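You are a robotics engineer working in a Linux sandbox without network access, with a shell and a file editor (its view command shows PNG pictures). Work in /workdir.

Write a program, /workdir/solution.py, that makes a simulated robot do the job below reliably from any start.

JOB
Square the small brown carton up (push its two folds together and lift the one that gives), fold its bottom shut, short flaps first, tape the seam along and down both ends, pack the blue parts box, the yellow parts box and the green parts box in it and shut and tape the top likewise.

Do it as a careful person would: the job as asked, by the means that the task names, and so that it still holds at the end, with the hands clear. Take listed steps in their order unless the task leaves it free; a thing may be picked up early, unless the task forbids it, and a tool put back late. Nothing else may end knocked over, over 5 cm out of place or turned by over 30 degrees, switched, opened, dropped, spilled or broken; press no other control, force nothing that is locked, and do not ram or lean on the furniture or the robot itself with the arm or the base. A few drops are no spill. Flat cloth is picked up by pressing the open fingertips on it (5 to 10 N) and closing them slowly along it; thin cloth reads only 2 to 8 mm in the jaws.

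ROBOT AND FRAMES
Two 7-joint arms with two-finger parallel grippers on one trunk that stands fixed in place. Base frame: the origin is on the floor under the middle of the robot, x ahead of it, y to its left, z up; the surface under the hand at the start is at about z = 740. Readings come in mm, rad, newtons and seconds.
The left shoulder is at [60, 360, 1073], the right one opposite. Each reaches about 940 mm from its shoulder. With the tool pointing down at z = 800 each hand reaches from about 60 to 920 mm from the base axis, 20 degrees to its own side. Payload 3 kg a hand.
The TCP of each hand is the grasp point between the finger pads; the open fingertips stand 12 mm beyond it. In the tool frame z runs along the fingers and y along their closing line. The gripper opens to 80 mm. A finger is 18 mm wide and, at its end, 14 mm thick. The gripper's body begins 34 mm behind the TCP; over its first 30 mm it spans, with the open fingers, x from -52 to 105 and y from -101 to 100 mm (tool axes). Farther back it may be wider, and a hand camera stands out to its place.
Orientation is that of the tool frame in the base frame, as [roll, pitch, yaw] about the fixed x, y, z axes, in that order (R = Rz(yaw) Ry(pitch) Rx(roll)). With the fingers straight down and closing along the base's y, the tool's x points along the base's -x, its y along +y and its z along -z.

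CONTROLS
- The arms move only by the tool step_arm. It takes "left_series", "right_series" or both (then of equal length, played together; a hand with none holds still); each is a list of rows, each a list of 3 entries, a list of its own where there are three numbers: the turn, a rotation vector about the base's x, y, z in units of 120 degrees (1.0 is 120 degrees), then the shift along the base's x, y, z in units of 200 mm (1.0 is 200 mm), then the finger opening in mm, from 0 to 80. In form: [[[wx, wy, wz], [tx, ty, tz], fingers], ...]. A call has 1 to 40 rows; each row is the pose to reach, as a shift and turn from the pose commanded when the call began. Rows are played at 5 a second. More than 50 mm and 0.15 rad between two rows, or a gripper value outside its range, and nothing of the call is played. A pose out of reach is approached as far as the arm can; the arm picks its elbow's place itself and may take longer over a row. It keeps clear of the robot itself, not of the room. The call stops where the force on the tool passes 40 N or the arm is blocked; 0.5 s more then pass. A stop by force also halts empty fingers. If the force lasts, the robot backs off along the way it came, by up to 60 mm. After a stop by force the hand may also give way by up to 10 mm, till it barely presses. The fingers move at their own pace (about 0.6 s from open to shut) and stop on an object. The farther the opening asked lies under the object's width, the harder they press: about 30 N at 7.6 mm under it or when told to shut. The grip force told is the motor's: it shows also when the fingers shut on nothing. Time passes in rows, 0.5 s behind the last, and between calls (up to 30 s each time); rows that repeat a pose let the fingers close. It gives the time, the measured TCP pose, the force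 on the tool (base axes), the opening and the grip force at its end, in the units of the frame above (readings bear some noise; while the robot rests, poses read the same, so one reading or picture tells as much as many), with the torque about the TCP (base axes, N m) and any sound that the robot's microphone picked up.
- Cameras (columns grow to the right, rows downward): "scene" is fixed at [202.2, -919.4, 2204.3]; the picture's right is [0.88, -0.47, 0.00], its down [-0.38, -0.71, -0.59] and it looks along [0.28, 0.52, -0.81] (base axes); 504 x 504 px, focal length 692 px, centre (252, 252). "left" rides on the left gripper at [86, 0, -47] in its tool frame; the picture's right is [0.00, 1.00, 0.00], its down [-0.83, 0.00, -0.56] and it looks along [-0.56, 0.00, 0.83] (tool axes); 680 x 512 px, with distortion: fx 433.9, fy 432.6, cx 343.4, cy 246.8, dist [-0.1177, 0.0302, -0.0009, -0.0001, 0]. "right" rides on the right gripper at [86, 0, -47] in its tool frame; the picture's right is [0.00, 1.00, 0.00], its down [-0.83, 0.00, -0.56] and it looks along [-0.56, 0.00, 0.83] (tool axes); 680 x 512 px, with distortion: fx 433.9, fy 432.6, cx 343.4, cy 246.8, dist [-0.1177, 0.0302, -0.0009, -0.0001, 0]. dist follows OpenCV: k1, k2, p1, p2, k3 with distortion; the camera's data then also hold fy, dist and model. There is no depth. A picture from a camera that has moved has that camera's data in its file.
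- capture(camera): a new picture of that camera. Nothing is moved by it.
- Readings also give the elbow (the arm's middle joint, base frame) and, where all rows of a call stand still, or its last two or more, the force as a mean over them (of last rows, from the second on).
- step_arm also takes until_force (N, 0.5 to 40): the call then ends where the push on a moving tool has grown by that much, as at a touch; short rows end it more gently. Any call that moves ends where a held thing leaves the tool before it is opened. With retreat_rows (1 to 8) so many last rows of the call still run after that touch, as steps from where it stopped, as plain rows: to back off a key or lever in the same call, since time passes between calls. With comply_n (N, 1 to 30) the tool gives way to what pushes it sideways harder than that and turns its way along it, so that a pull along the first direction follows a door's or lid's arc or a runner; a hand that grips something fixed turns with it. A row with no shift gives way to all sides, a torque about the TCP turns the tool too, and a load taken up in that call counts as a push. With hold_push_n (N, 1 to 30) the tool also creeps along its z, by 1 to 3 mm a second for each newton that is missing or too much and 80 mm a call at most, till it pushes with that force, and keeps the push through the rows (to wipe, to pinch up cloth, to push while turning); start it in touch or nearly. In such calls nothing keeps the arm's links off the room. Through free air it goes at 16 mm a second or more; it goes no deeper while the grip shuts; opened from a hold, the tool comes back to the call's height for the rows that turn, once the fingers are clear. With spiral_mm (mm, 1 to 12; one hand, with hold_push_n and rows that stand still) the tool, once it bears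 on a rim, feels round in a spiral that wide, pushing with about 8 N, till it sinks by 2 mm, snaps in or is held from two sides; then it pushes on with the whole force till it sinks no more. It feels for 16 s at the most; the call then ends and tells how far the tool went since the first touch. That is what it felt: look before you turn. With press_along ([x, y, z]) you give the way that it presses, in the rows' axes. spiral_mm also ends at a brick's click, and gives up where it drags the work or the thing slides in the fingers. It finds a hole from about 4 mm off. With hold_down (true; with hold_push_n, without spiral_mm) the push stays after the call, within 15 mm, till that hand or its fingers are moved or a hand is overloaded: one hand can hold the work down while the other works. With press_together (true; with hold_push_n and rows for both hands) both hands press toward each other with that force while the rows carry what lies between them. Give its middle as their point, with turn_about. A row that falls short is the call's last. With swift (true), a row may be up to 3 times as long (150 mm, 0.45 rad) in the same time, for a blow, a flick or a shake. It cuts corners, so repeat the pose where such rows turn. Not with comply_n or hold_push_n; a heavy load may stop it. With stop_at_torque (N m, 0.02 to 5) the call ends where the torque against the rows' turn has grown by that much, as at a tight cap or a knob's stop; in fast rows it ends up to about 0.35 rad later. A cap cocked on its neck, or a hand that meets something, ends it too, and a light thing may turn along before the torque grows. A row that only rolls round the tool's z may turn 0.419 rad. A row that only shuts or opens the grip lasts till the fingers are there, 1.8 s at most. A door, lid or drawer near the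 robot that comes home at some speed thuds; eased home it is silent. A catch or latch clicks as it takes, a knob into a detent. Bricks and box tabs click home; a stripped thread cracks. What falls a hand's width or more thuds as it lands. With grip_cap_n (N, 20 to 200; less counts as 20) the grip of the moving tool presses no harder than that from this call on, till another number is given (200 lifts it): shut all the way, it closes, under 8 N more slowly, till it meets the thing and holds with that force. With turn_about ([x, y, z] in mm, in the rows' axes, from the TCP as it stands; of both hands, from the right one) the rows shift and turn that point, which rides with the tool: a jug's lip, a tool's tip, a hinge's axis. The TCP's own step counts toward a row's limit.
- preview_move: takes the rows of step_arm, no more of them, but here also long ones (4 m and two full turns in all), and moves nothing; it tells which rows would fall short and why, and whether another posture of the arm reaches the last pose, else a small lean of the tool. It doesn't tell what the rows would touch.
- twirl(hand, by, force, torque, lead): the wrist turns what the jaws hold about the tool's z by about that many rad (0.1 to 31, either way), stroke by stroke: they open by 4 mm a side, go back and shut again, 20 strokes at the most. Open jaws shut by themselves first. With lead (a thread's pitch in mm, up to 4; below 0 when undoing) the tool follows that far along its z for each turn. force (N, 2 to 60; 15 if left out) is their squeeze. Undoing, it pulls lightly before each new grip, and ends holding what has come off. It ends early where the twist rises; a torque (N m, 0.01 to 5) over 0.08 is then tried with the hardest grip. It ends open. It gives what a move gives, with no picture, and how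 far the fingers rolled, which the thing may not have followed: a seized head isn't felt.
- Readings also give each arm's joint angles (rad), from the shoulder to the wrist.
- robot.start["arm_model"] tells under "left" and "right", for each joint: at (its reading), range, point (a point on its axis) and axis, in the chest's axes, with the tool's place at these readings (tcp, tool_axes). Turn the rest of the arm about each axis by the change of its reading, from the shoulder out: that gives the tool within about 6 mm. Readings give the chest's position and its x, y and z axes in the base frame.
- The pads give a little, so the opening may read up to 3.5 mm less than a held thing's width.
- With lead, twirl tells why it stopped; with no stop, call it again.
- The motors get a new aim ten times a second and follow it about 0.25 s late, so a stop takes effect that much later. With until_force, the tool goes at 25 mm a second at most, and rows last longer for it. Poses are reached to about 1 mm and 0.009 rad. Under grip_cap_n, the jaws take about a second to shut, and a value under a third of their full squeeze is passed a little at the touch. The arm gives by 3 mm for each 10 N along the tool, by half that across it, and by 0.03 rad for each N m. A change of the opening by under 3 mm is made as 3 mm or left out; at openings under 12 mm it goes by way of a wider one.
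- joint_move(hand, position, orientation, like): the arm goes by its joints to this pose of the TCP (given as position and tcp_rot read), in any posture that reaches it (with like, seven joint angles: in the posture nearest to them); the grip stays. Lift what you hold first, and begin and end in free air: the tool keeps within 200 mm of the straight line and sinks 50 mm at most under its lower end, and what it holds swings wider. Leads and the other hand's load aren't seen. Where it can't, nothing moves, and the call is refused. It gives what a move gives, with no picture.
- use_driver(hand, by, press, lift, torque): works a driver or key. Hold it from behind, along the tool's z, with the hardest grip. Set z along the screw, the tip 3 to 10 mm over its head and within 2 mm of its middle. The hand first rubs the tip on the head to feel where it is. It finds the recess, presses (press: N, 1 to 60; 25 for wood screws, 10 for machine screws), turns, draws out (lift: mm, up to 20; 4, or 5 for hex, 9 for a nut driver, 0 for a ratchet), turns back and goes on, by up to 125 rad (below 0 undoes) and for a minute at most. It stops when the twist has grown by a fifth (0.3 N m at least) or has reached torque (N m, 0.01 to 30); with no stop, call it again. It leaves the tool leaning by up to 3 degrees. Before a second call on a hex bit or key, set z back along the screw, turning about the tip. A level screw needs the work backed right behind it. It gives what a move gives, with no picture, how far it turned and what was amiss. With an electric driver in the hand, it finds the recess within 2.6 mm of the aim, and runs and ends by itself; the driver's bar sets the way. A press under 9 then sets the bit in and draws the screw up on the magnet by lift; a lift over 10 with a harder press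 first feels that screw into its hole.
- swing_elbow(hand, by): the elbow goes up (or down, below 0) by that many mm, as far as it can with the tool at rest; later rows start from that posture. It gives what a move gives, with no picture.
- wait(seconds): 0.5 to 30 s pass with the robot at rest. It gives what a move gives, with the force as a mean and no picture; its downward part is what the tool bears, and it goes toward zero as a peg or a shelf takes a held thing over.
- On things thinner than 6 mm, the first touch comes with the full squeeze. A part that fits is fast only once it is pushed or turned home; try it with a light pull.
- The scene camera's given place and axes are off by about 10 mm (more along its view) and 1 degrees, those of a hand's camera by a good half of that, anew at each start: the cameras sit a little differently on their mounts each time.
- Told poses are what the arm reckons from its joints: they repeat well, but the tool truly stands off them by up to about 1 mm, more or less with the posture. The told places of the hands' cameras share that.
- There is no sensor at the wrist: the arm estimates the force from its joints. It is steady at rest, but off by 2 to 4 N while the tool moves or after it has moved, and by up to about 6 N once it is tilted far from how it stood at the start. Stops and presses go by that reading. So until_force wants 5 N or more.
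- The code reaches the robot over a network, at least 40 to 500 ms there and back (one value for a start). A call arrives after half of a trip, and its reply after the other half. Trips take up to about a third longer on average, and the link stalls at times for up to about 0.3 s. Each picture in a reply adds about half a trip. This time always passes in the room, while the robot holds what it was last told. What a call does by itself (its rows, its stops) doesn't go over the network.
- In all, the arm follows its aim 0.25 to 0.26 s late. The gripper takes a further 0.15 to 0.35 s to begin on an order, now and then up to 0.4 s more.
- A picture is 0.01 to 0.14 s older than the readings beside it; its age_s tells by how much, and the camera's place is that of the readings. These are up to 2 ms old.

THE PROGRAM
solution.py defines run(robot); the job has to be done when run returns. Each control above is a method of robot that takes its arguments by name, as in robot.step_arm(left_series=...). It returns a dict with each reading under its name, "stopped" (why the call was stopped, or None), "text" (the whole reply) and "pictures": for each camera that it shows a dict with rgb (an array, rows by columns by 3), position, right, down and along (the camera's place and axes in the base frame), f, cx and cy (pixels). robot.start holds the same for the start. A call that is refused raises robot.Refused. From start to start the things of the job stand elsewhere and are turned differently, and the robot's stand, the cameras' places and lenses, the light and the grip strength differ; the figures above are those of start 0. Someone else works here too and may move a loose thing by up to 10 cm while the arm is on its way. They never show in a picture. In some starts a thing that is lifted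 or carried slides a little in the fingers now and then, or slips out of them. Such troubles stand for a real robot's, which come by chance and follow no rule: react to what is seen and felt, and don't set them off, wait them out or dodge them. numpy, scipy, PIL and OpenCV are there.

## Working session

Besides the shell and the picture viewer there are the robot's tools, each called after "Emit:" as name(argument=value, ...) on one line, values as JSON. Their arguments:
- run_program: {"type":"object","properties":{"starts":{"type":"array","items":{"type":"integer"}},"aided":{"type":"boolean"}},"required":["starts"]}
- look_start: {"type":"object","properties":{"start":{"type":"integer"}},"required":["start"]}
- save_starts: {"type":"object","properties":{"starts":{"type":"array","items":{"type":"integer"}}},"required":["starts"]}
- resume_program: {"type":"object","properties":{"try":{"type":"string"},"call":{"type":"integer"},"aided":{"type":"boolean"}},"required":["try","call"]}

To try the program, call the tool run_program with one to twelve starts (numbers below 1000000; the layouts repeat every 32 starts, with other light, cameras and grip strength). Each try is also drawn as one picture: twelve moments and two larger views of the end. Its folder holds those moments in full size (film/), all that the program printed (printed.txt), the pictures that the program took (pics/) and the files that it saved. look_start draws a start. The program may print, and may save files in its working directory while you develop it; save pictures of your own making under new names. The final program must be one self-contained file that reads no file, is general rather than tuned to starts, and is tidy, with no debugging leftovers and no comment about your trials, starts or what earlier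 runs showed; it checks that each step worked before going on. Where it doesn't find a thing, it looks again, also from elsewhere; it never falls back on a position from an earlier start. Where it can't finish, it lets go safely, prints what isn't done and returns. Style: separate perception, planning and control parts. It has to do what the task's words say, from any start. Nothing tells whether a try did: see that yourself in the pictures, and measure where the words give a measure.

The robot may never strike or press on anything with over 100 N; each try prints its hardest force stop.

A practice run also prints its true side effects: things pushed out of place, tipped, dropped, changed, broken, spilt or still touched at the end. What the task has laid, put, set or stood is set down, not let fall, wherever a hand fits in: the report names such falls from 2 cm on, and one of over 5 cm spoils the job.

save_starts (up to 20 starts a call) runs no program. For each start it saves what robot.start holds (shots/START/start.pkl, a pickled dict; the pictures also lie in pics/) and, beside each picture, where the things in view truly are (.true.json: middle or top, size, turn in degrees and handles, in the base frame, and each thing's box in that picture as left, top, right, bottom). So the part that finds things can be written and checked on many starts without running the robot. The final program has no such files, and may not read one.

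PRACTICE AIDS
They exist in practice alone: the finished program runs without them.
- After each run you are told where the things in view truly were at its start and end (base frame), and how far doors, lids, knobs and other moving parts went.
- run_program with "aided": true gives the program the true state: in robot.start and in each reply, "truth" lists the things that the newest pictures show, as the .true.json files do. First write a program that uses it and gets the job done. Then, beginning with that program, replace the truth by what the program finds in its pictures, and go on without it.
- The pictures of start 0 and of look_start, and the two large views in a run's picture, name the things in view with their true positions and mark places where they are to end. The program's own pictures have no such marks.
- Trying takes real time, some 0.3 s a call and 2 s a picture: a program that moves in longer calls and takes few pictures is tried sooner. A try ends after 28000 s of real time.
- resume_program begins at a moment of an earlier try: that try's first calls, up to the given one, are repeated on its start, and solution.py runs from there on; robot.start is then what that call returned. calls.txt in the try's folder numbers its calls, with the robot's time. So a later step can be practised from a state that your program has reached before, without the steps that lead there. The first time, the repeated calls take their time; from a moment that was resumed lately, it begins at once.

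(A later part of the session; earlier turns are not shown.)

```bash
cd /workdir; sed -n 310,600p src/5_job.py; cat dev/mk.sh; cat dev/harness2.py
```

```text
        arms.move(left=long_hold_pose(carton, -13), step=6, rest=2, touching=True)
        carton = self.see_carton(*HANDS, guess=carton.with_flaps(SHUT))
        self.take_gun()
        self.lay_tape()
        self.put_gun()
        self.inspect_tape()
        self.taped.add(carton.p[2])

    def see_gun(self):
        """Look at the tape gun again. True if it lies where it was taken to be; else it now belongs where it was moved to."""
        gun = self.gun
        found = fit_gun(self.eyes.look('right'), gun)
        if found is None:
            self.arms.move(right=gun_in_reach(gun).pose((-30, 0, 280)))
            found = fit_gun(self.eyes.look('right'), gun)
        if found is None:
            raise Trouble('the tape gun is not where it was')
        self.gun, moved = found, np.linalg.norm(found.p - gun.p)
        if moved > 20:
            self.gun_home = found
        return moved < 8

    def grasp_gun(self, back):
        """Shut the fingers on the gun's handle, `back` from the usual place. False if the gun has been moved."""
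        arms, pose = self.arms, lambda above: self.gun.pose((-back, 0, above))
        arms.opening['right'] = 60
        arms.move(right=[arms.aim['right'] + max(pose(170).p[2] - arms.aim['right'].p[2], 0) * Z, pose(170)])
        if not self.see_gun():
            return False
        gun = self.gun
        arms.move(right=pose(45), step=35)
        if not self.see_gun():
            return False
        self.gun = gun
        arms.move(right=pose(0), step=25)
        self.put_down = lambda: arms.grip('right', 60)
        if abs(arms.grip('right', 0) - GUN_HANDLE) > 3:
            raise Trouble('the tape gun is not in the fingers')
        return True

    def release_gun(self, place):
        self.put_down = None
        self.arms.grip('right', 60)
        self.arms.move(right=self.arms.aim['right'] + 170 * Z)
        self.gun = fit_gun(self.eyes.look('right'), place) or place

    def slide_gun(self, place):
        """Slide the gun over the table by the end of its handle, which is nearer to the robot."""
        if self.grasp_gun(85):
            self.arms.move(right=place.pose((-85, 0, 0)), step=10, swing=3, rest=1, touching=True)
            self.release_gun(place)

    def take_gun(self):
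        self.arms.move(right=Pose((600, -430, 1080), spin=-20))
        for _ in range(6):
            if gun_in_reach(self.gun) is not self.gun:
                self.slide_gun(gun_in_reach(self.gun))
            elif self.grasp_gun(0):
                self.put_down = self.put_gun
                return self.arms.move(right=[self.gun.pose((0, 0, 80)), GUN_WAITS], step=25)
        raise Trouble('the tape gun does not stay where it is')

    def put_gun(self):
        arms, place = self.arms, gun_rest(self.gun_home)
        if arms.gap('right') > GUN_HANDLE / 2:
            if np.linalg.norm(arms.aim['right'].swing) > 20:
                arms.move(right=[arms.aim['right'] + 100 * Z, GUN_WAITS + 130 * Z, GUN_WAITS], step=25, swing=5)
            arms.move(right=[place.pose((0, 0, 80)), place.pose((0, 0, 15))], step=30, swing=6)
            arms.move(right=place.pose((0, 0, -1)), step=4, rest=1, touching=True)
            self.release_gun(place)

    def gun_is_home(self):
        gun, home = self.gun, self.gun_home
        return home is None or np.linalg.norm(gun.p - home.p) < 22 and abs(wrap(gun.yaw - home.yaw)) < 12

    def return_gun(self):
        self.park(*HANDS)
        self.slide_gun(self.gun_home)

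    def lay_tape(self):
        arms, carton, done = self.arms, self.carton, [TAPE_START]

        def roll(*marks):
            arms.move(right=gun_way(carton, [done[-1], *marks]), rest=1, touching=True)
            done.extend(marks)

        start = gun_way(carton, done)[0]
        arms.move(right=[Pose.leaning((680, -420, 1120), 80, 60, -55), start + 130 * Z, start], step=25, swing=5, rest=1)
        self.eyes.look('right')
        roll(UP_FAR_WALL[0])
        roll(*UP_FAR_WALL[1:])
        roll(*OVER_FAR_CORNER)
        roll(SEAM_MIDDLE)
        self.eyes.look('left', 'right')
        arms.move(left=long_hold_pose(carton, 30) + 30 * carton.R[:, 1], step=10)
        arms.move(left=[Pose.leaning(carton.points((170, 130, 110)), 0, 25, -150), side_hold_pose(carton, 70), side_hold_pose(carton, 15)])
        arms.move(left=side_hold_pose(carton, -12), step=5, rest=1, touching=True)
        roll(SEAM_END)
        roll(*OVER_NEAR_CORNER, DOWN_NEAR_WALL[0])
        roll(*DOWN_NEAR_WALL[1:])
        roll(*TEAR_OFF)
        arms.move(right=[arms.aim['right'] + vec(0, -60, 130), Pose.leaning((520, -440, 1130), 80, 50, -70), GUN_WAITS], step=30, swing=6)
        self.eyes.look('right')
        arms.move(left=[side_hold_pose(carton, 20), side_hold_pose(carton, 120) + 60 * carton.R[:, 0]], step=15)

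    def inspect_tape(self):
        """See that the flaps stay shut by themselves, and that the tape runs along the seam and down both ends."""
        arms = self.arms
        self.park(*HANDS)
        self.watch(*HANDS)
        views = self.eyes.look(*HANDS)
        carton = fit_carton(views, self.carton.with_flaps(SHUT))[1]
        if carton is None:
            raise Trouble('the flaps have not stayed shut')
        self.carton = carton
        shares = [tape_shows(views, carton, SEAM_SPOTS)]
        self.park('left')
        for end in (-1, 1):
            way = tail_view_way(carton, end)
            arms.move(right=way)
            shares.append(tape_shows(self.eyes.look('right'), carton, tail_spots(end)))
            arms.move(right=way[-2::-1])
        if min(shares) < 0.8:
            raise Trouble('the tape does not reach all the way')

    # ---- Turning over ----

    def turn_over(self):
        """Clamp the carton between both hands, roll it over and stand it on its taped bottom."""
        arms, goal = self.arms, station(RIM_UPRIGHT)
        self.arrange(turning_planner(self.clutter, self.carton), dict.fromkeys(COLOURS, 2))
        self.park(*HANDS)
        carton = self.carton
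        centre, yaw = carton.p - CLAMP_DEPTH * Z, carton.yaw
        wide = clamp_poses(centre + 130 * Z, yaw, 0, 70, CLAMP_LEAN)
        arms.move(left=[80, Pose((560, 200, 1100), spin=-60), wide['left']], right=[0, Pose((620, -450, 1080)), wide['right']])
        self.check_carton(*HANDS)
        arms.move(**together([clamp_poses(centre + up * Z, yaw, 0, clear, CLAMP_LEAN) for up, clear in ((60, 25), (0, 12))]), step=20)
        arms.move(**clamp_poses(centre, yaw, 0, -CLAMP_SQUEEZE, CLAMP_LEAN), step=4, rest=2, touching=True)
        self.put_down = self.lower_clamp
        self.check_clamp()
        aloft, down = vec(*goal.p[:2], 940), goal.p + (CLAMP_DEPTH - WALL_HEIGHT) * Z
        clamp = lambda point, yaw, rolled, lean: clamp_poses(point, yaw, rolled, -CLAMP_SQUEEZE, lean)
        arms.move(**together([clamp(centre + t * (aloft - centre), yaw + t * (goal.yaw - yaw), 0, np.interp(t, [0.2, 1], [CLAMP_LEAN, 90]))
                              for t in np.linspace(0, 1, 11)[1:]]), rest=1, touching=True)
        self.check_clamp()
        arms.move(**together([clamp(aloft, goal.yaw, rolled, 90) for rolled in range(5, 181, 5)]), rest=1, touching=True)
        self.carton = goal
        self.check_clamp()
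        arms.move(**together([clamp(aloft + t * (down + 15 * Z - aloft), goal.yaw, 180, np.interp(t, [0, 0.7], [90, CLAMP_LEAN]))
                              for t in np.linspace(0, 1, 13)[1:]]), rest=1, touching=True)
        arms.move(**clamp(down - Z, goal.yaw, 180, CLAMP_LEAN), step=3, rest=1, touching=True)
        self.put_down = None
        arms.move(**clamp_poses(down, goal.yaw, 180, 15, CLAMP_LEAN), step=4)
        arms.move(**together([clamp_poses(down + up * Z, goal.yaw, 180, clear, CLAMP_LEAN) for up, clear in ((50, 45), (210, 70))]))
        self.see_carton(*HANDS)
        arms.move(left=PARKED['left'] + 20 * Z, right=Pose((600, -380, 1100), spin=-60))
        self.park(*HANDS)

    def check_clamp(self):
        across = unit(self.arms.aim['left'].p - self.arms.aim['right'].p)
        if (self.arms.lag('left') - self.arms.lag('right')) @ across < CLAMP_SQUEEZE:
            raise Trouble('the carton is not between the hands')

    def lower_clamp(self):
        aims = self.arms.aim
        self.arms.move(**{hand: aims[hand] + min(TABLE + 85 - aims[hand].p[2], 0) * Z for hand in HANDS}, step=5, touching=True, until_force=6)
        self.arms.move(**{hand: aims[hand] + -25 * aims[hand].R[:, 2] for hand in HANDS}, step=5)

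    # ---- The parts boxes ----

    def arrange(self, planner, allowed):
        """Move parts boxes until none needs more steps to be packed than it is allowed."""
        for _ in range(6):
            moves = planner.plan(self.boxes, allowed)
            if not moves:
                return
            all(self.drag_box(colour, hand, goal) if kind == 'drag' else self.lift_box(colour, hand, goal, planner)
                for colour, kind, hand, goal in moves)
        raise Trouble('the parts boxes do not stay where they are put')

    def approach(self, hand, colour, pose_at, heights):
        """Come down over a parts box, with a look at each height. True if it has stayed where it was."""
        for above in heights:
            pose = pose_at(self.boxes[colour], above)
            if above == heights[0]:
                self.hover(hand, pose)
            else:
                self.arms.move(**{hand: pose}, step=35)
            if not self.see_box(hand, colour):
                return False
        return True

    def pick(self, hand, colour, planner):
        arms, box = self.arms, self.boxes[colour]
        spin = float(planner.spins(hand, box.p, np.array(box.yaw), planner.tall))
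        grasp = lambda box, above=0: grasp_pose(box, spin + wrap(box.yaw - spin, 180), above)
        arms.opening[hand] = box.size[1] + 14
        if not self.approach(hand, colour, grasp, (130, 35)):
            return False
        taken = grasp(self.boxes[colour])
        arms.move(**{hand: taken}, step=12, rest=1)
        self.put_down = lambda: self.set_box(hand, taken, box.size)
        arms.grip(hand, 0)
        self.check_hold(hand, box.size)
        return True

    def check_hold(self, hand, size):
        if abs(self.arms.gap(hand) - size[1]) > 5:
            raise Trouble('the parts box is not in the fingers')

    def set_box(self, hand, pose, size):
        arms, self.put_down = self.arms, None
        if arms.gap(hand) < 20:
            return
        if np.linalg.norm(arms.aim[hand].p - pose.p) > 30:
            arms.move(**{hand: self.high_way(hand, pose + 15 * Z)}, step=30)
        arms.move(**{hand: pose + -0.5 * Z}, step=4, rest=1, touching=True)
        arms.grip(hand, size[1] + 14)
        arms.move(**{hand: pose + 130 * Z})

    def lift_box(self, colour, hand, goal, planner):
        arms = self.arms
        if not self.pick(hand, colour, planner):
            return False
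        start, end = arms.aim[hand], grasp_pose(goal, float(planner.spins(hand, goal.p, np.array(goal.yaw), planner.tall)))
        between = [start.blend(end, share) for share in np.linspace(0, 1, 20)]
        cramped = min(planner.tall.around(pose.p, np.array(pose.spin), HAND_OUTLINE) for pose in between) < 3
        up = (self.headroom() - start.p[2] if cramped else 60) * Z
        arms.move(**{hand: [start + up, end + up, end + 15 * Z]}, step=30)
        self.eyes.look(hand)
        self.check_hold(hand, goal.size)
        self.set_box(hand, end, goal.size)
        self.boxes[colour] = goal
        return self.see_box(hand, colour)

    def drag_box(self, colour, hand, goal):
        arms = self.arms
        arms.opening[hand] = 0.0
        back = lambda box, above: -0.35 * (above - 12) * unit((box.p - SHOULDERS[hand]) * (1, 1, 0))
        if not self.approach(hand, colour, lambda box, above: drag_pose(hand, box, box.p, above) + back(box, above), (110, 12)):
            return False
        box = self.boxes[colour]
        arms.move(**{hand: drag_pose(hand, box, box.p, -3)}, step=4, rest=1, touching=True)
        arms.move(**{hand: drag_pose(hand, box, goal.p + 3 * unit(goal.p - box.p), -3)}, step=9, rest=1, touching=True)
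        arms.move(**{hand: drag_pose(hand, box, goal.p, 110)}, step=30)
        self.boxes[colour] = goal
        return self.see_box(hand, colour)

    def pack(self):
        """Lay the next parts box in the carton: the first two go to its ends, the last one between them."""
        arms, colour, end = self.arms, next(iter(self.boxes)), (0, -1, 1)[len(self.boxes) - 1]
        planner = packing_planner(self.clutter, self.carton)
        self.arrange(planner, {colour: 0})
        if not self.pick('right', colour, planner):
            return
        size, (along, roll) = self.boxes[colour].size, PACKING[end]
        rest = CARD + (size[2] - GRASP_DEPTH) * cos(roll) + size[1] / 2 * sin(abs(roll)) + 2.7 * (end < 0)
        arms.move(right=self.high_way('right', packing_pose(self.carton, 285, roll, roll)), step=30)
        self.watch('left')
        self.check_hold('right', size)
        carton = self.see_carton(*HANDS, load=[held_box_blocks(arms.measured('right'), size)])
        arms.move(right=packing_pose(carton, 245, roll, roll))
        way = [packing_pose(carton, 110, roll, roll), packing_pose(carton, rest + 14, along, roll)]
        if arms.move(right=way, step=5, rest=1, touching=True, until_force=10):
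            raise Trouble('something is in the way in the carton')
        arms.move(right=packing_pose(carton, rest - 1, along, roll), step=3, rest=1, touching=True, until_force=8)
        self.put_down = None
        arms.grip('right', size[1] + 16)
        arms.move(right=packing_pose(carton, rest + 36, along - 4 * end, roll), step=10, touching=True)
        if end:
            self.push_to_end(end)
        arms.move(right=[packing_pose(carton, 85, 0, 0), packing_pose(carton, 250, 0, 0), inside_view_pose(carton)], step=20)
        self.look_inside()
        if colour in self.boxes:
            raise Trouble(f'the {colour} parts box is not in the carton')
        self.see_carton(*HANDS)

    def push_to_end(self, end):
        """Go down beside the box that was just laid in, and shove it to the carton's end by opening the fingers."""
        arms, carton, beside = self.arms, self.carton, PACKING[-end]
        arms.move(right=[0, packing_pose(carton, 78, *beside)], step=8, swing=4, rest=2, touching=True)
        arms.move(right=packing_pose(carton, 52, *beside), step=6, touching=True)
        way = [packing_pose(carton, 48, 4 * -end, 3), packing_pose(carton, 42, 9 * end, 2)]
        way += [item for opening in range(10, 81, 10) for item in (opening, way[-1])]
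        arms.move(right=way, step=5, swing=3, rest=2, touching=True)


def run(robot):
    Job(robot).run()
#!/bin/bash
# usage: [STOP="a b" STOPN=1 PAT=3 EXTRA=file] mk.sh [run call]
cd /workdir
{ cat src/1_base.py src/2_ctrl.py src/3_see.py src/4_plan.py src/5_job.py dev/truth.py; echo "STOP, STOPN, PATIENCE = '$STOP'.split(), ${STOPN:-1}, ${PAT:-4}"; if [ -n "$1" ]; then echo "RESUME = ('$1', $2)"; else echo "RESUME = None"; fi; cat dev/harness2.py $EXTRA; } > solution.py
python3 -m py_compile solution.py
import builtins, sys, traceback
_log = None
def print(*a, **k):
    global _log
    if _log is None: _log = open('log.txt', 'w')
    builtins.print(*a, file=_log, flush=True)
    if a and str(a[0]).startswith(('Trouble', 'Not done', 'Done', '!')): builtins.print(f'[{ST["n"]}]', str(' '.join(map(str, a)))[:230])
ST = dict(n=0, last={}, hist={}, sounds='')
class Counted:
    def __init__(s, robot): s.robot = robot
    def __getattr__(s, k):
        v = getattr(s.robot, k)
        if k in ('start', 'Refused') or not callable(v): return v
        def f(**kw):
            r = v(**kw); ST['n'] += 1
            if k == 'capture': r['pictures'][kw['camera']]['truth'] = r.get('truth')
            return r
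        return f
def caller():
    f = sys._getframe(2); names = []
    while f:
        if f.f_code.co_qualname.startswith('Job.') and f.f_code.co_name not in ('run', '<lambda>', '<genexpr>'): names.append((f.f_code.co_name, f.f_lineno))
        f = f.f_back
    return names or [('?', 0)]
def wrapm(cls, name):
    def deco(g):
        old = getattr(cls, name); setattr(cls, name, lambda s, *a, **k: g(old, s, *a, **k))
    return deco
@wrapm(Arms, '_play')
def _(old, a, rows, options):
    c = caller()
    try: return old(a, rows, options)
    finally:
        job = ST['job']; R = job.carton.R if job.carton else np.eye(3); heard = a.reading.get('heard') or ''
        big = [h for h in HANDS if h in rows and (np.abs(a.lag(h)).max() > 1.6 or np.abs(a.force(h)).max() > 5.5)]
        if big or heard or a.reading['stopped'] or c[0][0] in ('grip', 'roll'):
            print(f"  [{ST['n']}] {c[0][0]}:{c[0][1]}", *[f"| {h[0]} lag{a.lag(h) @ R} F{a.force(h) @ R} g{a.gap(h):.1f}" for h in rows], heard, str(a.reading['stopped'] or '')[:60],
                  f"j4={a.joints('right')[3]:.2f}" if c[0][0] == 'roll' else '')
        for x in a.reading.get('truth') or []:
            for h in rows:
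                if x['name'].endswith(('parts box', 'tape gun')) and 15 < a.gap(h) < 56 and a.opening[h] == 0:
                    m = a.measured(h); p = (np.array(x['centre'], float) - m.p) @ m.R
                    if np.linalg.norm(p) < (45 if 'box' in x['name'] else 140): print(f"    [{ST['n']}] inhand {c[0][0]} {x['name'][:5]} c{p}", f"h{(np.array(x['handles'][0]) - m.p) @ m.R}" if x.get('handles') else '', f"tilt {x.get('tilt')} g{a.gap(h):.1f} z{m.p[2]:.0f}")
        if 'left the tool' in str(a.reading['stopped']): print('! slip at', [a.measured(h).p.round() for h in rows], c[:2], heard)
        if 'thud' in str(heard): print('! thud in', c[:2])
@wrapm(Eyes, 'look')
def _(old, e, *hands, **k):
    views = old(e, *hands, **k); c = caller(); tag = next((n for n, _ in c if n not in ('see_carton', 'check_carton', 'see_box', 'approach', 'look_inside', 'see_gun')), '?').replace('_', '') + ('C' if c[0][0] == 'check_carton' else '')
    for i, (h, v) in enumerate(zip(hands, views)):
        n = ST['n'] - len(hands) + i + 1; v.name = f'v{n:03d}_{tag}_{h[0]}'
        pickle.dump(dict(pic=v.source[0], way=v.source[2], truth=v.source[0]['truth'], cam=h, tag=tag, reading={k: x for k, x in e.arms.reading.items() if k.startswith(('left', 'right'))}), open(v.name + '.pkl', 'wb'))
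    for name, x in truths(views).items():
        if name.endswith(('parts box', 'tape gun')):
            p = np.array(x['centre'], float); held = [h for h in HANDS if np.linalg.norm(e.arms.measured(h).p - p) < (40 if 'box' in name else 120) and 15 < e.arms.gap(h) < 56]
            if held:
                m = e.arms.measured(held[0]); print(f"    HELD {tag} {name[:5]} c{(p - m.p) @ m.R}", f"h{(np.array(x['handles'][0]) - m.p) @ m.R}" if x.get('handles') else '', f"tilt {x.get('tilt')} g{e.arms.gap(held[0]):.1f}"); ST['last'].pop(name, None)
            else:
                if name in ST['last'] and np.linalg.norm(p - ST['last'][name]) > 15 and not (tag == 'dragbox' and c[0][0] == 'see_box' and c[1][0] != 'approach') and p[2] < 765.5 + 20 * ('gun' in name) and name.split()[0] in (*ST['job'].boxes, 'red') and tag not in ('pack', 'releasegun'):
                    print(f"! moved {name[:6]} {ST['last'][name]} -> {p} tilt {x.get('tilt')} in {tag}")
                ST['last'][name] = p
    return views
def truths(views): return things_of([dict(truth=v.source[0].get('truth')) for v in views])
def info(): r = INFO[:]; INFO.clear(); return r if len(r) < 5 else r[:2] + [f'{len(r)} more']
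def wrapf(g):
    old = globals()[g.__name__[1:]]
    def f(*a, **k):
        t = time.time(); r = old(*a, **k); g(r, time.time() - t, *a, **k); return r
    globals()[g.__name__[1:]] = f
@wrapf
def _fit_carton(r, t, views, guess, loose=None):
    c = r[1]; T = truths(views); rim = guess.p[2]; err = ''
    if c is not None and T:
        f = true_front(T) if rim == TABLE else true_standing(T, c)
        op = next((T[k]['now'] for k in ('C left wall', 'C right wall') if k in T), np.nan); fl = np.array([T.get(f"C {w} {'top' if rim == RIM_UPRIGHT else 'bottom'} flap", {}).get('now', np.nan) for w in ('front', 'left', 'back', 'right')])
        if rim == RIM_UPRIGHT: fl = fl[[0, 3, 2, 1]]; op = 180 - op
        if f is not None:
            e = np.r_[f.local(c.p)[:2], c.yaw - f.yaw, c.opening - op]; err = f"err{e} {(c.flaps - fl).round()}" + (' BAD' if np.abs(e[:3]).max() > 4 else '')
    print(f"    [{ST['n']}] CARTON {caller()[0][0]}", 'None' if c is None else f'{c.p} {c.yaw:.1f} op{c.opening:.1f} {c.flaps.round()}', err, *info(), f'{t:.1f}s', flaps_text(T) if c is None else '')
@wrapf
def _fit_box(b, t, views, colour, guess=None):
    x = truths(views).get(colour + ' parts box'); e = b and x and np.r_[b.p[:2] - x['centre'][:2], wrap(b.yaw - x['yaw'], 180)]
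    print(f"    [{ST['n']}] BOX {colour}", b and f'{b.p} {b.yaw:.0f} {b.size[2]:.0f}', 'err', e, 'BAD' * bool(e is not None and np.abs(e).max() > 4), *info(), f'{t:.1f}s', x and b is None and (x['centre'], x['tilt']) or '')
@wrapf
def _fit_gun(g, t, views, guess=None):
    x = true_gun(truths(views)); print(f"    [{ST['n']}] GUN", fr(g), 'err', g and x and np.r_[x.local(g.p)[:2], g.yaw - x.yaw], *info(), f'{t:.1f}s')
@wrapf
def _carton_stays(r, t, views, carton):
    T = truths(views); f = true_front(T) if carton.p[2] == TABLE else true_standing(T, carton)
    print(f"    [{ST['n']}] STAYS {caller()[1][0]}", r, *info(), 'off', f and f.local(carton.p)[:2])
@wrapf
def _tape_shows(r, t, *a): print(f"    [{ST['n']}] TAPE {r:.2f}", *info())
@wrapf
def _calibrate(r, t, views, cams): print('CALIB', r, [(c.mount, c.cast.round(2).tolist()) for c in cams], f'{t:.1f}s')
@wrapf
def _map_clutter(r, t, *a): cv2.imwrite('clutter.png', (255 - 150 * r[::-1, ::-1]).astype(np.uint8))
@wrapm(BoxPlanner, 'plan')
def _(old, p, boxes, allowed):
    t = time.time(); r = old(p, boxes, allowed)
    if r: print('  PLAN', [(str(m[0]), m[1], m[2], m[3].p[:2].round().tolist(), round(m[3].yaw)) for m in r], f'{time.time() - t:.1f}s')
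    return r
def enc(v):
    if isinstance(v, (Pose, Frame, Camera)): return ('obj', type(v).__name__, dict(v.__dict__))
    if isinstance(v, dict): return {k: enc(x) for k, x in v.items()}
    return set(v) if isinstance(v, set) else v
def dec(v):
    if isinstance(v, tuple) and v and isinstance(v[0], str) and v[0] == 'obj':
        o = object.__new__(globals()[v[1]]); o.__dict__.update(v[2])
        if v[1] == 'Box': o.size = next(s for s in BOX_LIES if (s == o.size).all())
        return o
    return {k: dec(x) for k, x in v.items()} if isinstance(v, dict) else v
@wrapm(Job, 'next_step')
def _(old, job):
    step = old(job); name = step.__name__ if step else 'end'
    ST['hist'][ST['n']] = enc(dict(aim=job.arms.aim, opening=dict(job.arms.opening), job={k: v for k, v in job.__dict__.items() if k not in ('arms', 'eyes', 'put_down')}, eyes={k: v for k, v in job.eyes.__dict__.items() if k not in ('robot', 'arms')}))
    pickle.dump(ST['hist'], open('state.pkl', 'wb'))
    print(f"== {name} @{ST['n']} t={job.arms.reading['t']:.0f}")
    ST['count'] = ST.get('count', 0) + (name in STOP)
    if name in STOP and ST['count'] >= int(os.environ.get('X', STOPN)): raise SystemExit
    return step
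def run(robot):
    job = ST['job'] = Job(Counted(robot))
    if RESUME:
        import glob
        ST['n'] = RESUME[1]; hist = pickle.load(open(glob.glob(f'/workdir/runs/{RESUME[0]}*/state.pkl')[0], 'rb')); ST['hist'] = {n: v for n, v in hist.items() if n <= RESUME[1]}
        st = dec(hist[RESUME[1]]); job.arms.aim, job.arms.opening = st['aim'], st['opening']; job.__dict__.update(st['job']); job.eyes.__dict__.update(st['eyes'])
    try: globals().get('experiment', Job.run)(job)
    except SystemExit: print('! stopped')
    except Exception: print('! ' + traceback.format_exc()[-220:]); print(traceback.format_exc())
```

```bash
cd /workdir; ls runs/065_start72 runs/063_start35 | head -60; grep -n "inhand\|slip\|HELD" runs/065_start72/log.txt | head -40; cat dev/show.py; cat dev/slides.py; cat dev/test_cast.py
```

```text
runs/063_start35:
calls.txt
clutter.png
film
film.png
log.txt
pics
printed.txt
solution.py
state.pkl
v002_lookround_l.pkl
v003_lookround_r.pkl
v005_lookround_l.pkl
v006_lookround_r.pkl
v008_lookround_l.pkl
v009_lookround_r.pkl
v011_lookround_l.pkl
v012_lookround_r.pkl
v014_lookround_l.pkl
v015_lookround_r.pkl
v017_lookround_l.pkl
v018_lookround_r.pkl
v021_pick_l.pkl
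v023_pick_l.pkl
v027_liftbox_l.pkl
v031_liftbox_l.pkl
v034_slidecarton_l.pkl
v035_slidecarton_r.pkl
v037_slidecartonC_l.pkl
v042_slidecarton_l.pkl
v043_slidecarton_r.pkl
v046_pushfolds_l.pkl
v047_pushfolds_r.pkl
v049_pushfoldsC_l.pkl
v050_pushfoldsC_r.pkl
v056_prop_l.pkl
v062_prop_l.pkl
v063_prop_r.pkl
v065_standupC_r.pkl
v076_standup_l.pkl
v077_standup_r.pkl
v080_foldshortC_l.pkl
v085_foldshort_l.pkl
v086_foldshort_r.pkl
v089_foldshortC_l.pkl
v094_foldshort_l.pkl
v095_foldshort_r.pkl
v100_foldlongC_r.pkl
v110_foldlong_l.pkl
v111_foldlong_r.pkl
v114_foldlongC_r.pkl
v121_foldlong_l.pkl
v122_foldlong_r.pkl
v127_tapeseam_l.pkl
v128_tapeseam_r.pkl
v131_graspgun_r.pkl
v133_graspgun_r.pkl
v139_releasegun_r.pkl
v141_graspgun_r.pkl
v143_graspgun_r.pkl
7:    [349] inhand grasp_gun red t c[-38.9  17.2  -0. ] h[54.5 -0.8  0.3] tilt 0 g21.8 z769
8:    [350] inhand take_gun red t c[-39.4  17.1   0.1] h[54.6  0.1  0.5] tilt 0 g21.8 z999
9:    [351] inhand tape_seam red t c[-38.8  16.9   0.8] h[54.8 -0.3 -2. ] tilt 61 g21.8 z1120
11:    [352] inhand tape_seam red t c[-38.7  17.1   1.8] h[54.8  0.1 -1.3] tilt 91 g21.8 z1171
12:    [353] inhand tape_seam red t c[-39.   17.3   0.5] h[54.3  0.2 -2. ] tilt 92 g21.8 z1141
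14:    [354] inhand tape_seam red t c[-38.2  17.6   1. ] h[55.2  0.2 -2. ] tilt 92 g21.8 z1110
15:    [355] inhand tape_seam red t c[-39.4  17.9   0.8] h[55.   0.6 -2.1] tilt 92 g21.8 z1087
17:    [356] inhand tape_seam red t c[-39.3  17.8   0.9] h[54.1  0.5 -2. ] tilt 92 g21.8 z1066
18:    HELD tapeseam red t c[-39.3  17.8   0.9] h[54.1  0.1 -1.1] tilt 92 g21.8
19:    [359] inhand tape_seam red t c[-38.6  16.9   0.8] h[54.8  0.  -1.8] tilt 91 g21.8 z1041
# usage: show.py run cols scale numbers...   (montage of saved views)
import sys,glob,pickle,cv2,numpy as np
run,cols,sc=sys.argv[1],int(sys.argv[2]),float(sys.argv[3]); ims=[]
for n in sys.argv[4:]:
    r,n=n.split(':') if ':' in n else (run,n)
    for f in sorted(glob.glob(f'/workdir/runs/{r}*/v{int(n):03d}_*.pkl' if n.isdigit() else f'/workdir/runs/{r}*/v*{n}*.pkl')):
        im=cv2.resize(pickle.load(open(f,'rb'))['pic']['rgb'][...,::-1],(int(680*sc),int(512*sc)),interpolation=cv2.INTER_AREA); cv2.putText(im,f.split('/')[-2][4:].replace('start','')+' '+f.split('/')[-1][:-4],(3,13),0,.45,(0,255,255),1); ims.append(im)
ims+=[ims[0]*0]*(-len(ims)%cols); cv2.imwrite('/tmp/m.png',np.vstack([np.hstack(ims[i:i+cols]) for i in range(0,len(ims),cols)])); print(len(ims),'ok')
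import sys,glob,re,numpy as np
for d in sorted(sum([glob.glob(f'/workdir/runs/{r}*') for r in sys.argv[1:]],[])):
    last=None; out=[]; n=dict(box=0,gun=0)
    for l in open(d+'/log.txt'):
        if l.startswith('! slip'): out.append('OUT '+re.sub(r'array|\s+|\'|\(|\)','',l[10:])[:50])
        m=re.match(r'\s+\[(\d+)\] inhand (\w+) (.{5}) c\[(.*?)\] (?:h\[(.*?)\])? tilt (\S+) g(\S+) z(\d+)',l)
        if not m: continue
        c=np.array(m[4].split(),float); h=np.array(m[5].split(),float) if m[5] else c; v=np.r_[c,h]
        if m[2] in('pick','grasp_gun'): last=v; n['gun' if m[5] else 'box']+=1; continue
        if last is not None:
            dv=v-last
            if m[5]: dv[[1,4]]=0
            if np.abs(dv).max()>(3.4 if m[2]=='roll' else 2.5): out.append(f'[{m[1]}]{m[2]} {m[3][:3]} d{dv[:6 if m[5] else 3].round().astype(int).tolist()} t{m[6]} z{m[8]}'.replace(', ',','))
        last=v
    print(d[-11:],n,*out,sep=' | ')
import sys,glob,pickle
for f in ('1_base','2_ctrl','3_see'): exec(compile(open(f'/workdir/src/{f}.py').read(),f,'exec'))
np.set_printoptions(precision=2,suppress=True)
for d in sorted(glob.glob('/workdir/runs/0[56]*')):
    fs=sorted(glob.glob(d+'/v0[01]*lookround*.pkl'))[:12]
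    if len(fs)<12: continue
    cams={h:Camera() for h in HANDS}; V=[]
    for f in fs:
        x=pickle.load(open(f,'rb')); V.append(View(x['pic'],cams[x['cam']],x['way']))
    for c in cams.values(): c.cast=table_tint([v for v in V if v.camera is c])
    out=[]
    for f in sorted(glob.glob(d+'/v*pack_r.pkl'))[1::2]:
        x=pickle.load(open(f,'rb')); v=View(x['pic'],cams['right'],x['way']); out.append(''.join(k[0] if lies_in([v],k,Frame((670,-210,840),80)) else '-' for k in COLOURS))
    print(d[-11:],[c.cast for c in cams.values()],[l[l.find('[',20):][:0] or [round(float(z),2) for z in __import__('re').findall(r'-?0\.\d{5,}',l)] for l in open(d+'/log.txt') if l.startswith('CALIB')],out)
```

```bash
cd /workdir; grep -h "TAPE" runs/06[23]_start*/log.txt | cut -c1-260; ls runs/063_start35/*inspect*
```

```text
    [153] TAPE 1.00 [54, 53, 52, 53, 53, 52, 52, 53, 52, 52, 53, 52, 52, 51, 51, 50, 50, 50, 50, 49, 49, 50, 50] [42, 42, 43, 44, 44, 44, 45, 46, 47, 46, 46, 44, 42, 42, 40, 37, 34, 30, 26, 21, 15, 10, 4]
    [156] TAPE 1.00 [18, 20, 20, 20, 22, 24, 25, 24, 23]
    [159] TAPE 1.00 [52, 50, 50, 48, 50, 50, 47, 48, 45]
    [378] TAPE 1.00 [52, 53, 52, 53, 53, 53, 53, 53, 52, 52, 53, 52, 52, 51, 51, 51, 53, 52, 51, 52, 51, 51, 51] [42, 40, 43, 43, 45, 45, 45, 46, 45, 44, 45, 42, 40, 37, 34, 31, 27, 23, 17, 11, 5, -2, -8]
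    [381] TAPE 1.00 [4, 5, 8, 7, 9, 8, 10, 12, 10]
    [384] TAPE 1.00 [50, 49, 48, 49, 48, 47, 47, 47, 44]
    [160] TAPE 1.00 [53, 53, 53, 54, 53, 53, 53, 52, 53, 53, 52, 52, 51, 52, 52, 52, 51, 51, 50, 50, 50, 50, 51] [42, 41, 42, 45, 45, 45, 47, 48, 48, 48, 45, 45, 45, 43, 40, 38, 35, 30, 26, 21, 16, 9, 4]
    [163] TAPE 1.00 [15, 16, 16, 18, 20, 21, 21, 24, 22]
    [166] TAPE 1.00 [54, 52, 51, 48, 46, 47, 49, 47, 47]
    [366] TAPE 1.00 [51, 51, 52, 52, 52, 53, 53, 52, 53, 52, 52, 52, 51, 51, 51, 52, 51, 51, 51, 50, 51, 49, 50] [42, 42, 43, 46, 46, 45, 47, 48, 47, 46, 45, 41, 41, 36, 32, 30, 26, 21, 16, 9, 3, -2, -8]
    [369] TAPE 1.00 [6, 5, 6, 6, 7, 7, 6, 7, 7]
    [372] TAPE 1.00 [55, 52, 50, 50, 50, 50, 50, 53, 49]
    [162] TAPE 1.00 [55, 55, 53, 54, 55, 54, 54, 54, 54, 54, 54, 54, 54, 53, 52, 53, 52, 53, 52, 51, 50, 50, 51] [42, 41, 40, 43, 44, 45, 45, 47, 47, 48, 48, 49, 47, 45, 44, 45, 40, 36, 34, 30, 26, 20, 17]
    [165] TAPE 0.89 [23, 21, 22, 23]
    [168] TAPE 1.00 [54, 51, 51, 52, 50, 48, 50, 47, 48]
    [367] TAPE 1.00 [52, 52, 51, 53, 55, 54, 54, 55, 54, 54, 54, 54, 54, 54, 53, 53, 53, 53, 52, 52, 52, 52, 52] [43, 43, 43, 44, 46, 44, 49, 48, 46, 46, 46, 43, 42, 38, 35, 32, 26, 23, 16, 11, 5, -2, -6]
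    [370] TAPE 1.00 [15, 16, 14, 14, 13, 13, 12, 12, 10]
    [373] TAPE 1.00 [61, 61, 56, 53, 54, 53, 55, 52, 54]
    [165] TAPE 1.00 [53, 54, 56, 55, 53, 52, 55, 54, 54, 55, 57, 53, 52, 55, 54, 52, 54, 53, 54, 50, 53, 53, 53] [43, 42, 44, 45, 47, 47, 47, 48, 48, 48, 48, 47, 45, 44, 41, 38, 36, 32, 27, 21, 16, 10, 5]
    [168] TAPE 1.00 [20, 21, 21, 20, 21, 20, 19, 17, 17]
    [171] TAPE 1.00 [55, 55, 56, 55, 53, 54, 53, 51, 52]
    [403] TAPE 1.00 [54, 53, 52, 54, 53, 53, 55, 54, 52, 52, 53, 54, 52, 53, 53, 52, 53, 52, 53, 52, 51, 51, 52] [42, 43, 43, 45, 46, 47, 47, 48, 48, 48, 47, 45, 43, 40, 37, 34, 29, 25, 20, 14, 9, 3, -2]
    [406] TAPE 0.78 [3, 3, 4, 5, 7, 7, 8, 11, 11]
    [409] TAPE 1.00 [51, 51, 50, 50, 49, 49, 50, 48, 50]
    [476] TAPE 1.00 [54, 53, 55, 53, 55, 56, 54, 55, 55, 55, 54, 54, 53, 52, 54, 52, 53, 54, 50, 51, 51, 54, 53] [42, 43, 44, 45, 46, 46, 47, 46, 48, 47, 45, 43, 42, 39, 35, 33, 28, 24, 18, 13, 7, 1, -4]
    [479] TAPE 0.78 [3, 3, 5, 5, 6, 8, 8, 10, 11]
    [482] TAPE 1.00 [52, 51, 50, 48, 49, 49, 48, 48, 49]
    [549] TAPE 1.00 [54, 53, 54, 53, 53, 56, 53, 55, 53, 54, 54, 54, 55, 53, 54, 54, 54, 56, 54, 53, 54, 53, 53] [42, 42, 44, 45, 46, 47, 47, 47, 47, 47, 45, 44, 41, 38, 35, 32, 28, 24, 18, 13, 7, 2, -3]
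    [552] TAPE 0.78 [3, 3, 4, 5, 6, 7, 7, 9, 9]
    [555] TAPE 1.00 [52, 51, 52, 50, 49, 48, 48, 49, 50]
    [622] TAPE 1.00 [53, 53, 53, 56, 55, 55, 55, 55, 54, 54, 54, 53, 53, 53, 53, 53, 55, 51, 54, 52, 52, 53, 53] [41, 42, 43, 44, 44, 46, 46, 47, 47, 47, 45, 44, 42, 40, 37, 34, 30, 26, 21, 15, 9, 4, -1]
    [625] TAPE 0.56 [2, 2, 4, 4, 5, 5, 6, 7, 7]
    [628] TAPE 1.00 [53, 52, 51, 51, 51, 51, 51, 52, 52]
    [175] TAPE 1.00 [55, 54, 54, 55, 54, 54, 53, 53, 55, 54, 53, 54, 54, 52, 52, 51, 53, 53, 54, 51, 52, 52, 52] [41, 42, 42, 43, 45, 45, 47, 47, 48, 48, 48, 46, 45, 44, 41, 38, 37, 33, 28, 23, 17, 12, 7]
    [178] TAPE 1.00 [12, 12, 14, 16, 17, 19, 22, 24, 25]
    [181] TAPE 1.00 [55, 56, 53, 52, 52, 52, 52, 51, 50]
    [385] TAPE 1.00 [52, 54, 54, 55, 57, 55, 54, 53, 57, 54, 55, 52, 54, 55, 52, 53, 54, 55, 53, 52, 52, 52, 52] [42, 41, 44, 44, 45, 45, 47, 47, 47, 46, 47, 44, 41, 39, 36, 34, 30, 25, 21, 14, 9, 3, -2]
    [388] TAPE 0.00 [1, 2, 3]
    [391] TAPE 1.00 [52, 51, 52, 50, 48, 48, 48, 48, 49]
    [458] TAPE 1.00 [50, 53, 55, 54, 54, 55, 56, 55, 54, 54, 53, 54, 51, 54, 54, 54, 55, 54, 54, 51, 53, 52, 51] [42, 42, 43, 45, 45, 46, 47, 47, 47, 48, 46, 45, 42, 39, 36, 34, 30, 25, 20, 15, 9, 4, -1]
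    [461] TAPE 0.00 [0, -1]
    [464] TAPE 1.00 [52, 50, 51, 50, 48, 49, 50, 49, 50]
    [531] TAPE 1.00 [51, 53, 54, 55, 54, 54, 55, 56, 54, 54, 53, 51, 52, 52, 51, 54, 53, 52, 52, 54, 52, 51, 52] [43, 43, 45, 45, 47, 47, 47, 49, 47, 47, 46, 44, 41, 40, 35, 32, 28, 24, 19, 12, 7, 1, -4]
    [534] TAPE 0.00 []
    [537] TAPE 1.00 [55, 53, 51, 51, 50, 49, 51, 50, 52]
    [604] TAPE 1.00 [51, 54, 55, 55, 57, 55, 54, 55, 54, 56, 54, 52, 54, 54, 55, 53, 52, 52, 54, 54, 52, 51, 53] [42, 42, 43, 45, 45, 45, 47, 47, 48, 47, 46, 44, 41, 40, 35, 32, 28, 23, 17, 12, 6, 1, -5]
    [607] TAPE 0.00 [-1]
    [610] TAPE 1.00 [53, 52, 52, 50, 49, 49, 49, 48, 50]
    [678] TAPE 1.00 [53, 53, 55, 56, 54, 55, 55, 56, 53, 52, 54, 55, 54, 54, 51, 53, 55, 55, 53, 54, 52, 54, 52] [42, 42, 44, 44, 46, 46, 47, 47, 48, 46, 47, 45, 43, 39, 37, 33, 28, 24, 20, 14, 8, 3, -3]
    [681] TAPE 0.00 [-3, -3]
    [684] TAPE 1.00 [56, 53, 53, 52, 52, 52, 52, 50, 52]
    [229] TAPE 1.00 [54, 53, 52, 53, 52, 54, 52, 53, 53, 52, 52, 52, 52, 51, 52, 51, 53, 52, 50, 50, 50, 51, 53] [42, 41, 42, 45, 45, 46, 47, 47, 47, 47, 47, 45, 44, 42, 40, 37, 34, 30, 25, 20, 14, 9, 4]
    [232] TAPE 1.00 [17, 20, 19, 20, 23, 26, 27, 27, 26]
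    [235] TAPE 1.00 [53, 50, 52, 50, 51, 50, 50, 50, 47]
    [439] TAPE 1.00 [52, 53, 53, 52, 54, 55, 53, 53, 53, 54, 52, 53, 53, 53, 52, 53, 51, 51, 49, 49, 51, 51, 48] [41, 43, 43, 45, 46, 46, 47, 48, 49, 49, 46, 45, 42, 40, 38, 33, 30, 25, 20, 14, 7, 2, -4]
    [442] TAPE 1.00 [6, 4, 6, 5, 5, 5, 5, 5, 7]
    [445] TAPE 1.00 [51, 50, 49, 49, 49, 51, 49, 49, 49]
    [200] TAPE 0.83 [51, 0, -1, -1, -2, 9, 54, 52, 52, 54, 51, 52, 55, 53, 51, 52, 53, 52, 51, 51, 53, 53, 53] [42, -1, 0, -1, -1, 5, 48, 48, 47, 49, 48, 47, 46, 44, 42, 39, 36, 33, 27, 23, 17, 11, 7]
    [203] TAPE 1.00 [20, 18, 19, 20, 20, 19, 19, 21, 22]
    [206] TAPE 1.00 [54, 54, 53, 52, 52, 52, 50, 50, 47]
    [423] TAPE 1.00 [50, 54, 54, 52, 51, 53, 53, 52, 53, 54, 54, 54, 52, 51, 52, 52, 51, 48, 52, 50, 50, 48, 50] [43, 44, 44, 47, 47, 48, 48, 49, 49, 48, 46, 44, 43, 40, 36, 32, 29, 24, 18, 13, 7, 2, -5]
    [426] TAPE 1.00 [16, 14, 16, 13, 14, 13, 13, 12, 14]
    [429] TAPE 1.00 [57, 56, 54, 53, 52, 51, 52, 52, 51]
    [153] TAPE 1.00 [55, 55, 54, 54, 55, 55, 52, 54, 54, 55, 55, 54, 52, 54, 53, 53, 53, 51, 52, 50, 51, 52, 52] [41, 42, 44, 44, 45, 46, 48, 47, 47, 48, 48, 46, 46, 44, 41, 39, 36, 31, 28, 22, 16, 10, 5]
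    [156] TAPE 1.00 [18, 19, 22, 21, 24, 23, 22, 19, 19]
    [159] TAPE 1.00 [50, 50, 51, 47, 50, 49, 47, 48, 47]
    [370] TAPE 1.00 [55, 52, 54, 54, 54, 55, 56, 55, 55, 54, 53, 53, 54, 53, 52, 52, 53, 54, 52, 51, 51, 52, 51] [41, 41, 43, 42, 45, 46, 46, 48, 47, 47, 46, 42, 41, 39, 37, 33, 29, 25, 18, 13, 7, 1, -4]
    [373] TAPE 1.00 [5, 5, 6, 6, 8, 8, 8, 9, 10]
    [376] TAPE 1.00 [48, 50, 48, 49, 49, 47, 48, 47, 49]
    [165] TAPE 1.00 [52, 51, 52, 53, 53, 52, 51, 51, 51, 52, 53, 53, 52, 50, 51, 50, 51, 50, 49, 49, 50, 50, 48] [42, 42, 42, 43, 45, 46, 46, 46, 47, 46, 48, 48, 47, 45, 45, 42, 40, 37, 33, 29, 25, 20, 15]
    [168] TAPE 1.00 [17, 16, 19, 19, 21, 21, 23, 24, 23]
    [171] TAPE 1.00 [52, 53, 51, 50, 49, 49, 47, 48, 48]
    [385] TAPE 1.00 [52, 50, 51, 52, 52, 52, 51, 51, 51, 52, 51, 50, 51, 49, 49, 50, 50, 50, 50, 50, 49, 48, 50] [43, 42, 44, 45, 45, 46, 47, 48, 48, 47, 48, 46, 45, 43, 39, 36, 35, 31, 26, 22, 15, 9, 4]
    [388] TAPE 1.00 [6, 6, 8, 7, 7, 9, 10, 11, 13]
    [391] TAPE 1.00 [50, 50, 50, 48, 47, 47, 45, 46, 46]
    [180] TAPE 1.00 [55, 54, 56, 55, 55, 56, 56, 55, 55, 55, 55, 54, 55, 55, 55, 53, 54, 53, 53, 51, 52, 52, 52] [43, 43, 44, 45, 46, 48, 48, 48, 48, 49, 49, 47, 46, 44, 43, 40, 37, 34, 29, 23, 18, 12, 8]
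    [183] TAPE 1.00 [20, 21, 22, 23, 25, 26, 26, 23, 24]
    [186] TAPE 1.00 [54, 53, 53, 53, 52, 52, 53, 50, 50]
    [408] TAPE 0.00 [-4, -4, -2, -3, -3, -4, -1, 0, 0, -4, -10, -11, -17, -15, -19, 0, -2, -3, -2, -1, 0, 0, 0] [0, -1, -1, 0, -1, -1, -1, -2, -4, -1, -27, -18, -23, -2, -32, -2, -2, 0, -1, -1, -1, -1, -1]
    [411] TAPE 0.00 [0, 0, -1, -2, 0, 0, -1, -1]
    [414] TAPE 0.00 [-1, -1, -1, -1, 0, 0, 0, -1, -1]
    [482] TAPE 1.00 [53, 53, 54, 54, 54, 54, 54, 54, 54, 54, 54, 53, 53, 53, 51, 52, 52, 52, 52, 51, 51, 51, 51] [42, 43, 43, 45, 46, 46, 47, 48, 48, 47, 46, 45, 43, 40, 38, 36, 31, 27, 22, 17, 11, 6, 1]
    [485] TAPE 1.00 [8, 9, 9, 8, 8, 9, 10, 9, 10]
    [488] TAPE 1.00 [55, 53, 52, 51, 51, 53, 51, 52, 53]
    [174] TAPE 1.00 [54, 55, 55, 56, 55, 55, 55, 55, 54, 55, 55, 55, 55, 54, 54, 54, 53, 53, 53, 52, 52, 51, 52] [42, 42, 43, 45, 46, 47, 47, 49, 48, 48, 49, 49, 48, 45, 42, 41, 38, 35, 30, 25, 20, 15, 9]
    [177] TAPE 1.00 [18, 18, 20, 21, 22, 22, 22, 21, 20]
    [180] TAPE 1.00 [55, 55, 55, 53, 53, 51, 50, 49, 49]
    [377] TAPE 1.00 [56, 56, 55, 55, 56, 54, 54, 55, 53, 55, 54, 54, 53, 54, 53, 53, 53, 53, 52, 52, 51, 50, 52] [43, 42, 43, 45, 45, 46, 47, 48, 47, 49, 46, 45, 43, 41, 37, 35, 31, 26, 22, 16, 10, 4, -1]
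    [380] TAPE 1.00 [8, 7, 9, 9, 9, 9, 10, 12, 12]
    [383] TAPE 1.00 [50, 49, 48, 50, 51, 50, 50, 48, 50]
runs/063_start35/v174_inspecttape_l.pkl
runs/063_start35/v175_inspecttape_r.pkl
runs/063_start35/v178_inspecttape_r.pkl
runs/063_start35/v181_inspecttape_r.pkl
runs/063_start35/v384_inspecttape_l.pkl
runs/063_start35/v385_inspecttape_r.pkl
runs/063_start35/v388_inspecttape_r.pkl
runs/063_start35/v391_inspecttape_r.pkl
runs/063_start35/v457_inspecttape_l.pkl
runs/063_start35/v458_inspecttape_r.pkl
runs/063_start35/v461_inspecttape_r.pkl
runs/063_start35/v464_inspecttape_r.pkl
runs/063_start35/v530_inspecttape_l.pkl
runs/063_start35/v531_inspecttape_r.pkl
runs/063_start35/v534_inspecttape_r.pkl
runs/063_start35/v537_inspecttape_r.pkl
runs/063_start35/v603_inspecttape_l.pkl
runs/063_start35/v604_inspecttape_r.pkl
runs/063_start35/v607_inspecttape_r.pkl
runs/063_start35/v610_inspecttape_r.pkl
runs/063_start35/v677_inspecttape_l.pkl
runs/063_start35/v678_inspecttape_r.pkl
runs/063_start35/v681_inspecttape_r.pkl
runs/063_start35/v684_inspecttape_r.pkl
```

```bash
cd /workdir; grep -l "TAPE 0.83" runs/063*/log.txt; python3 dev/show.py 063_start35 3 0.7 178 388 391 063_start100:406 063_start77:199 063_start77:200
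```

```text
runs/063_start77/log.txt
6 ok
```

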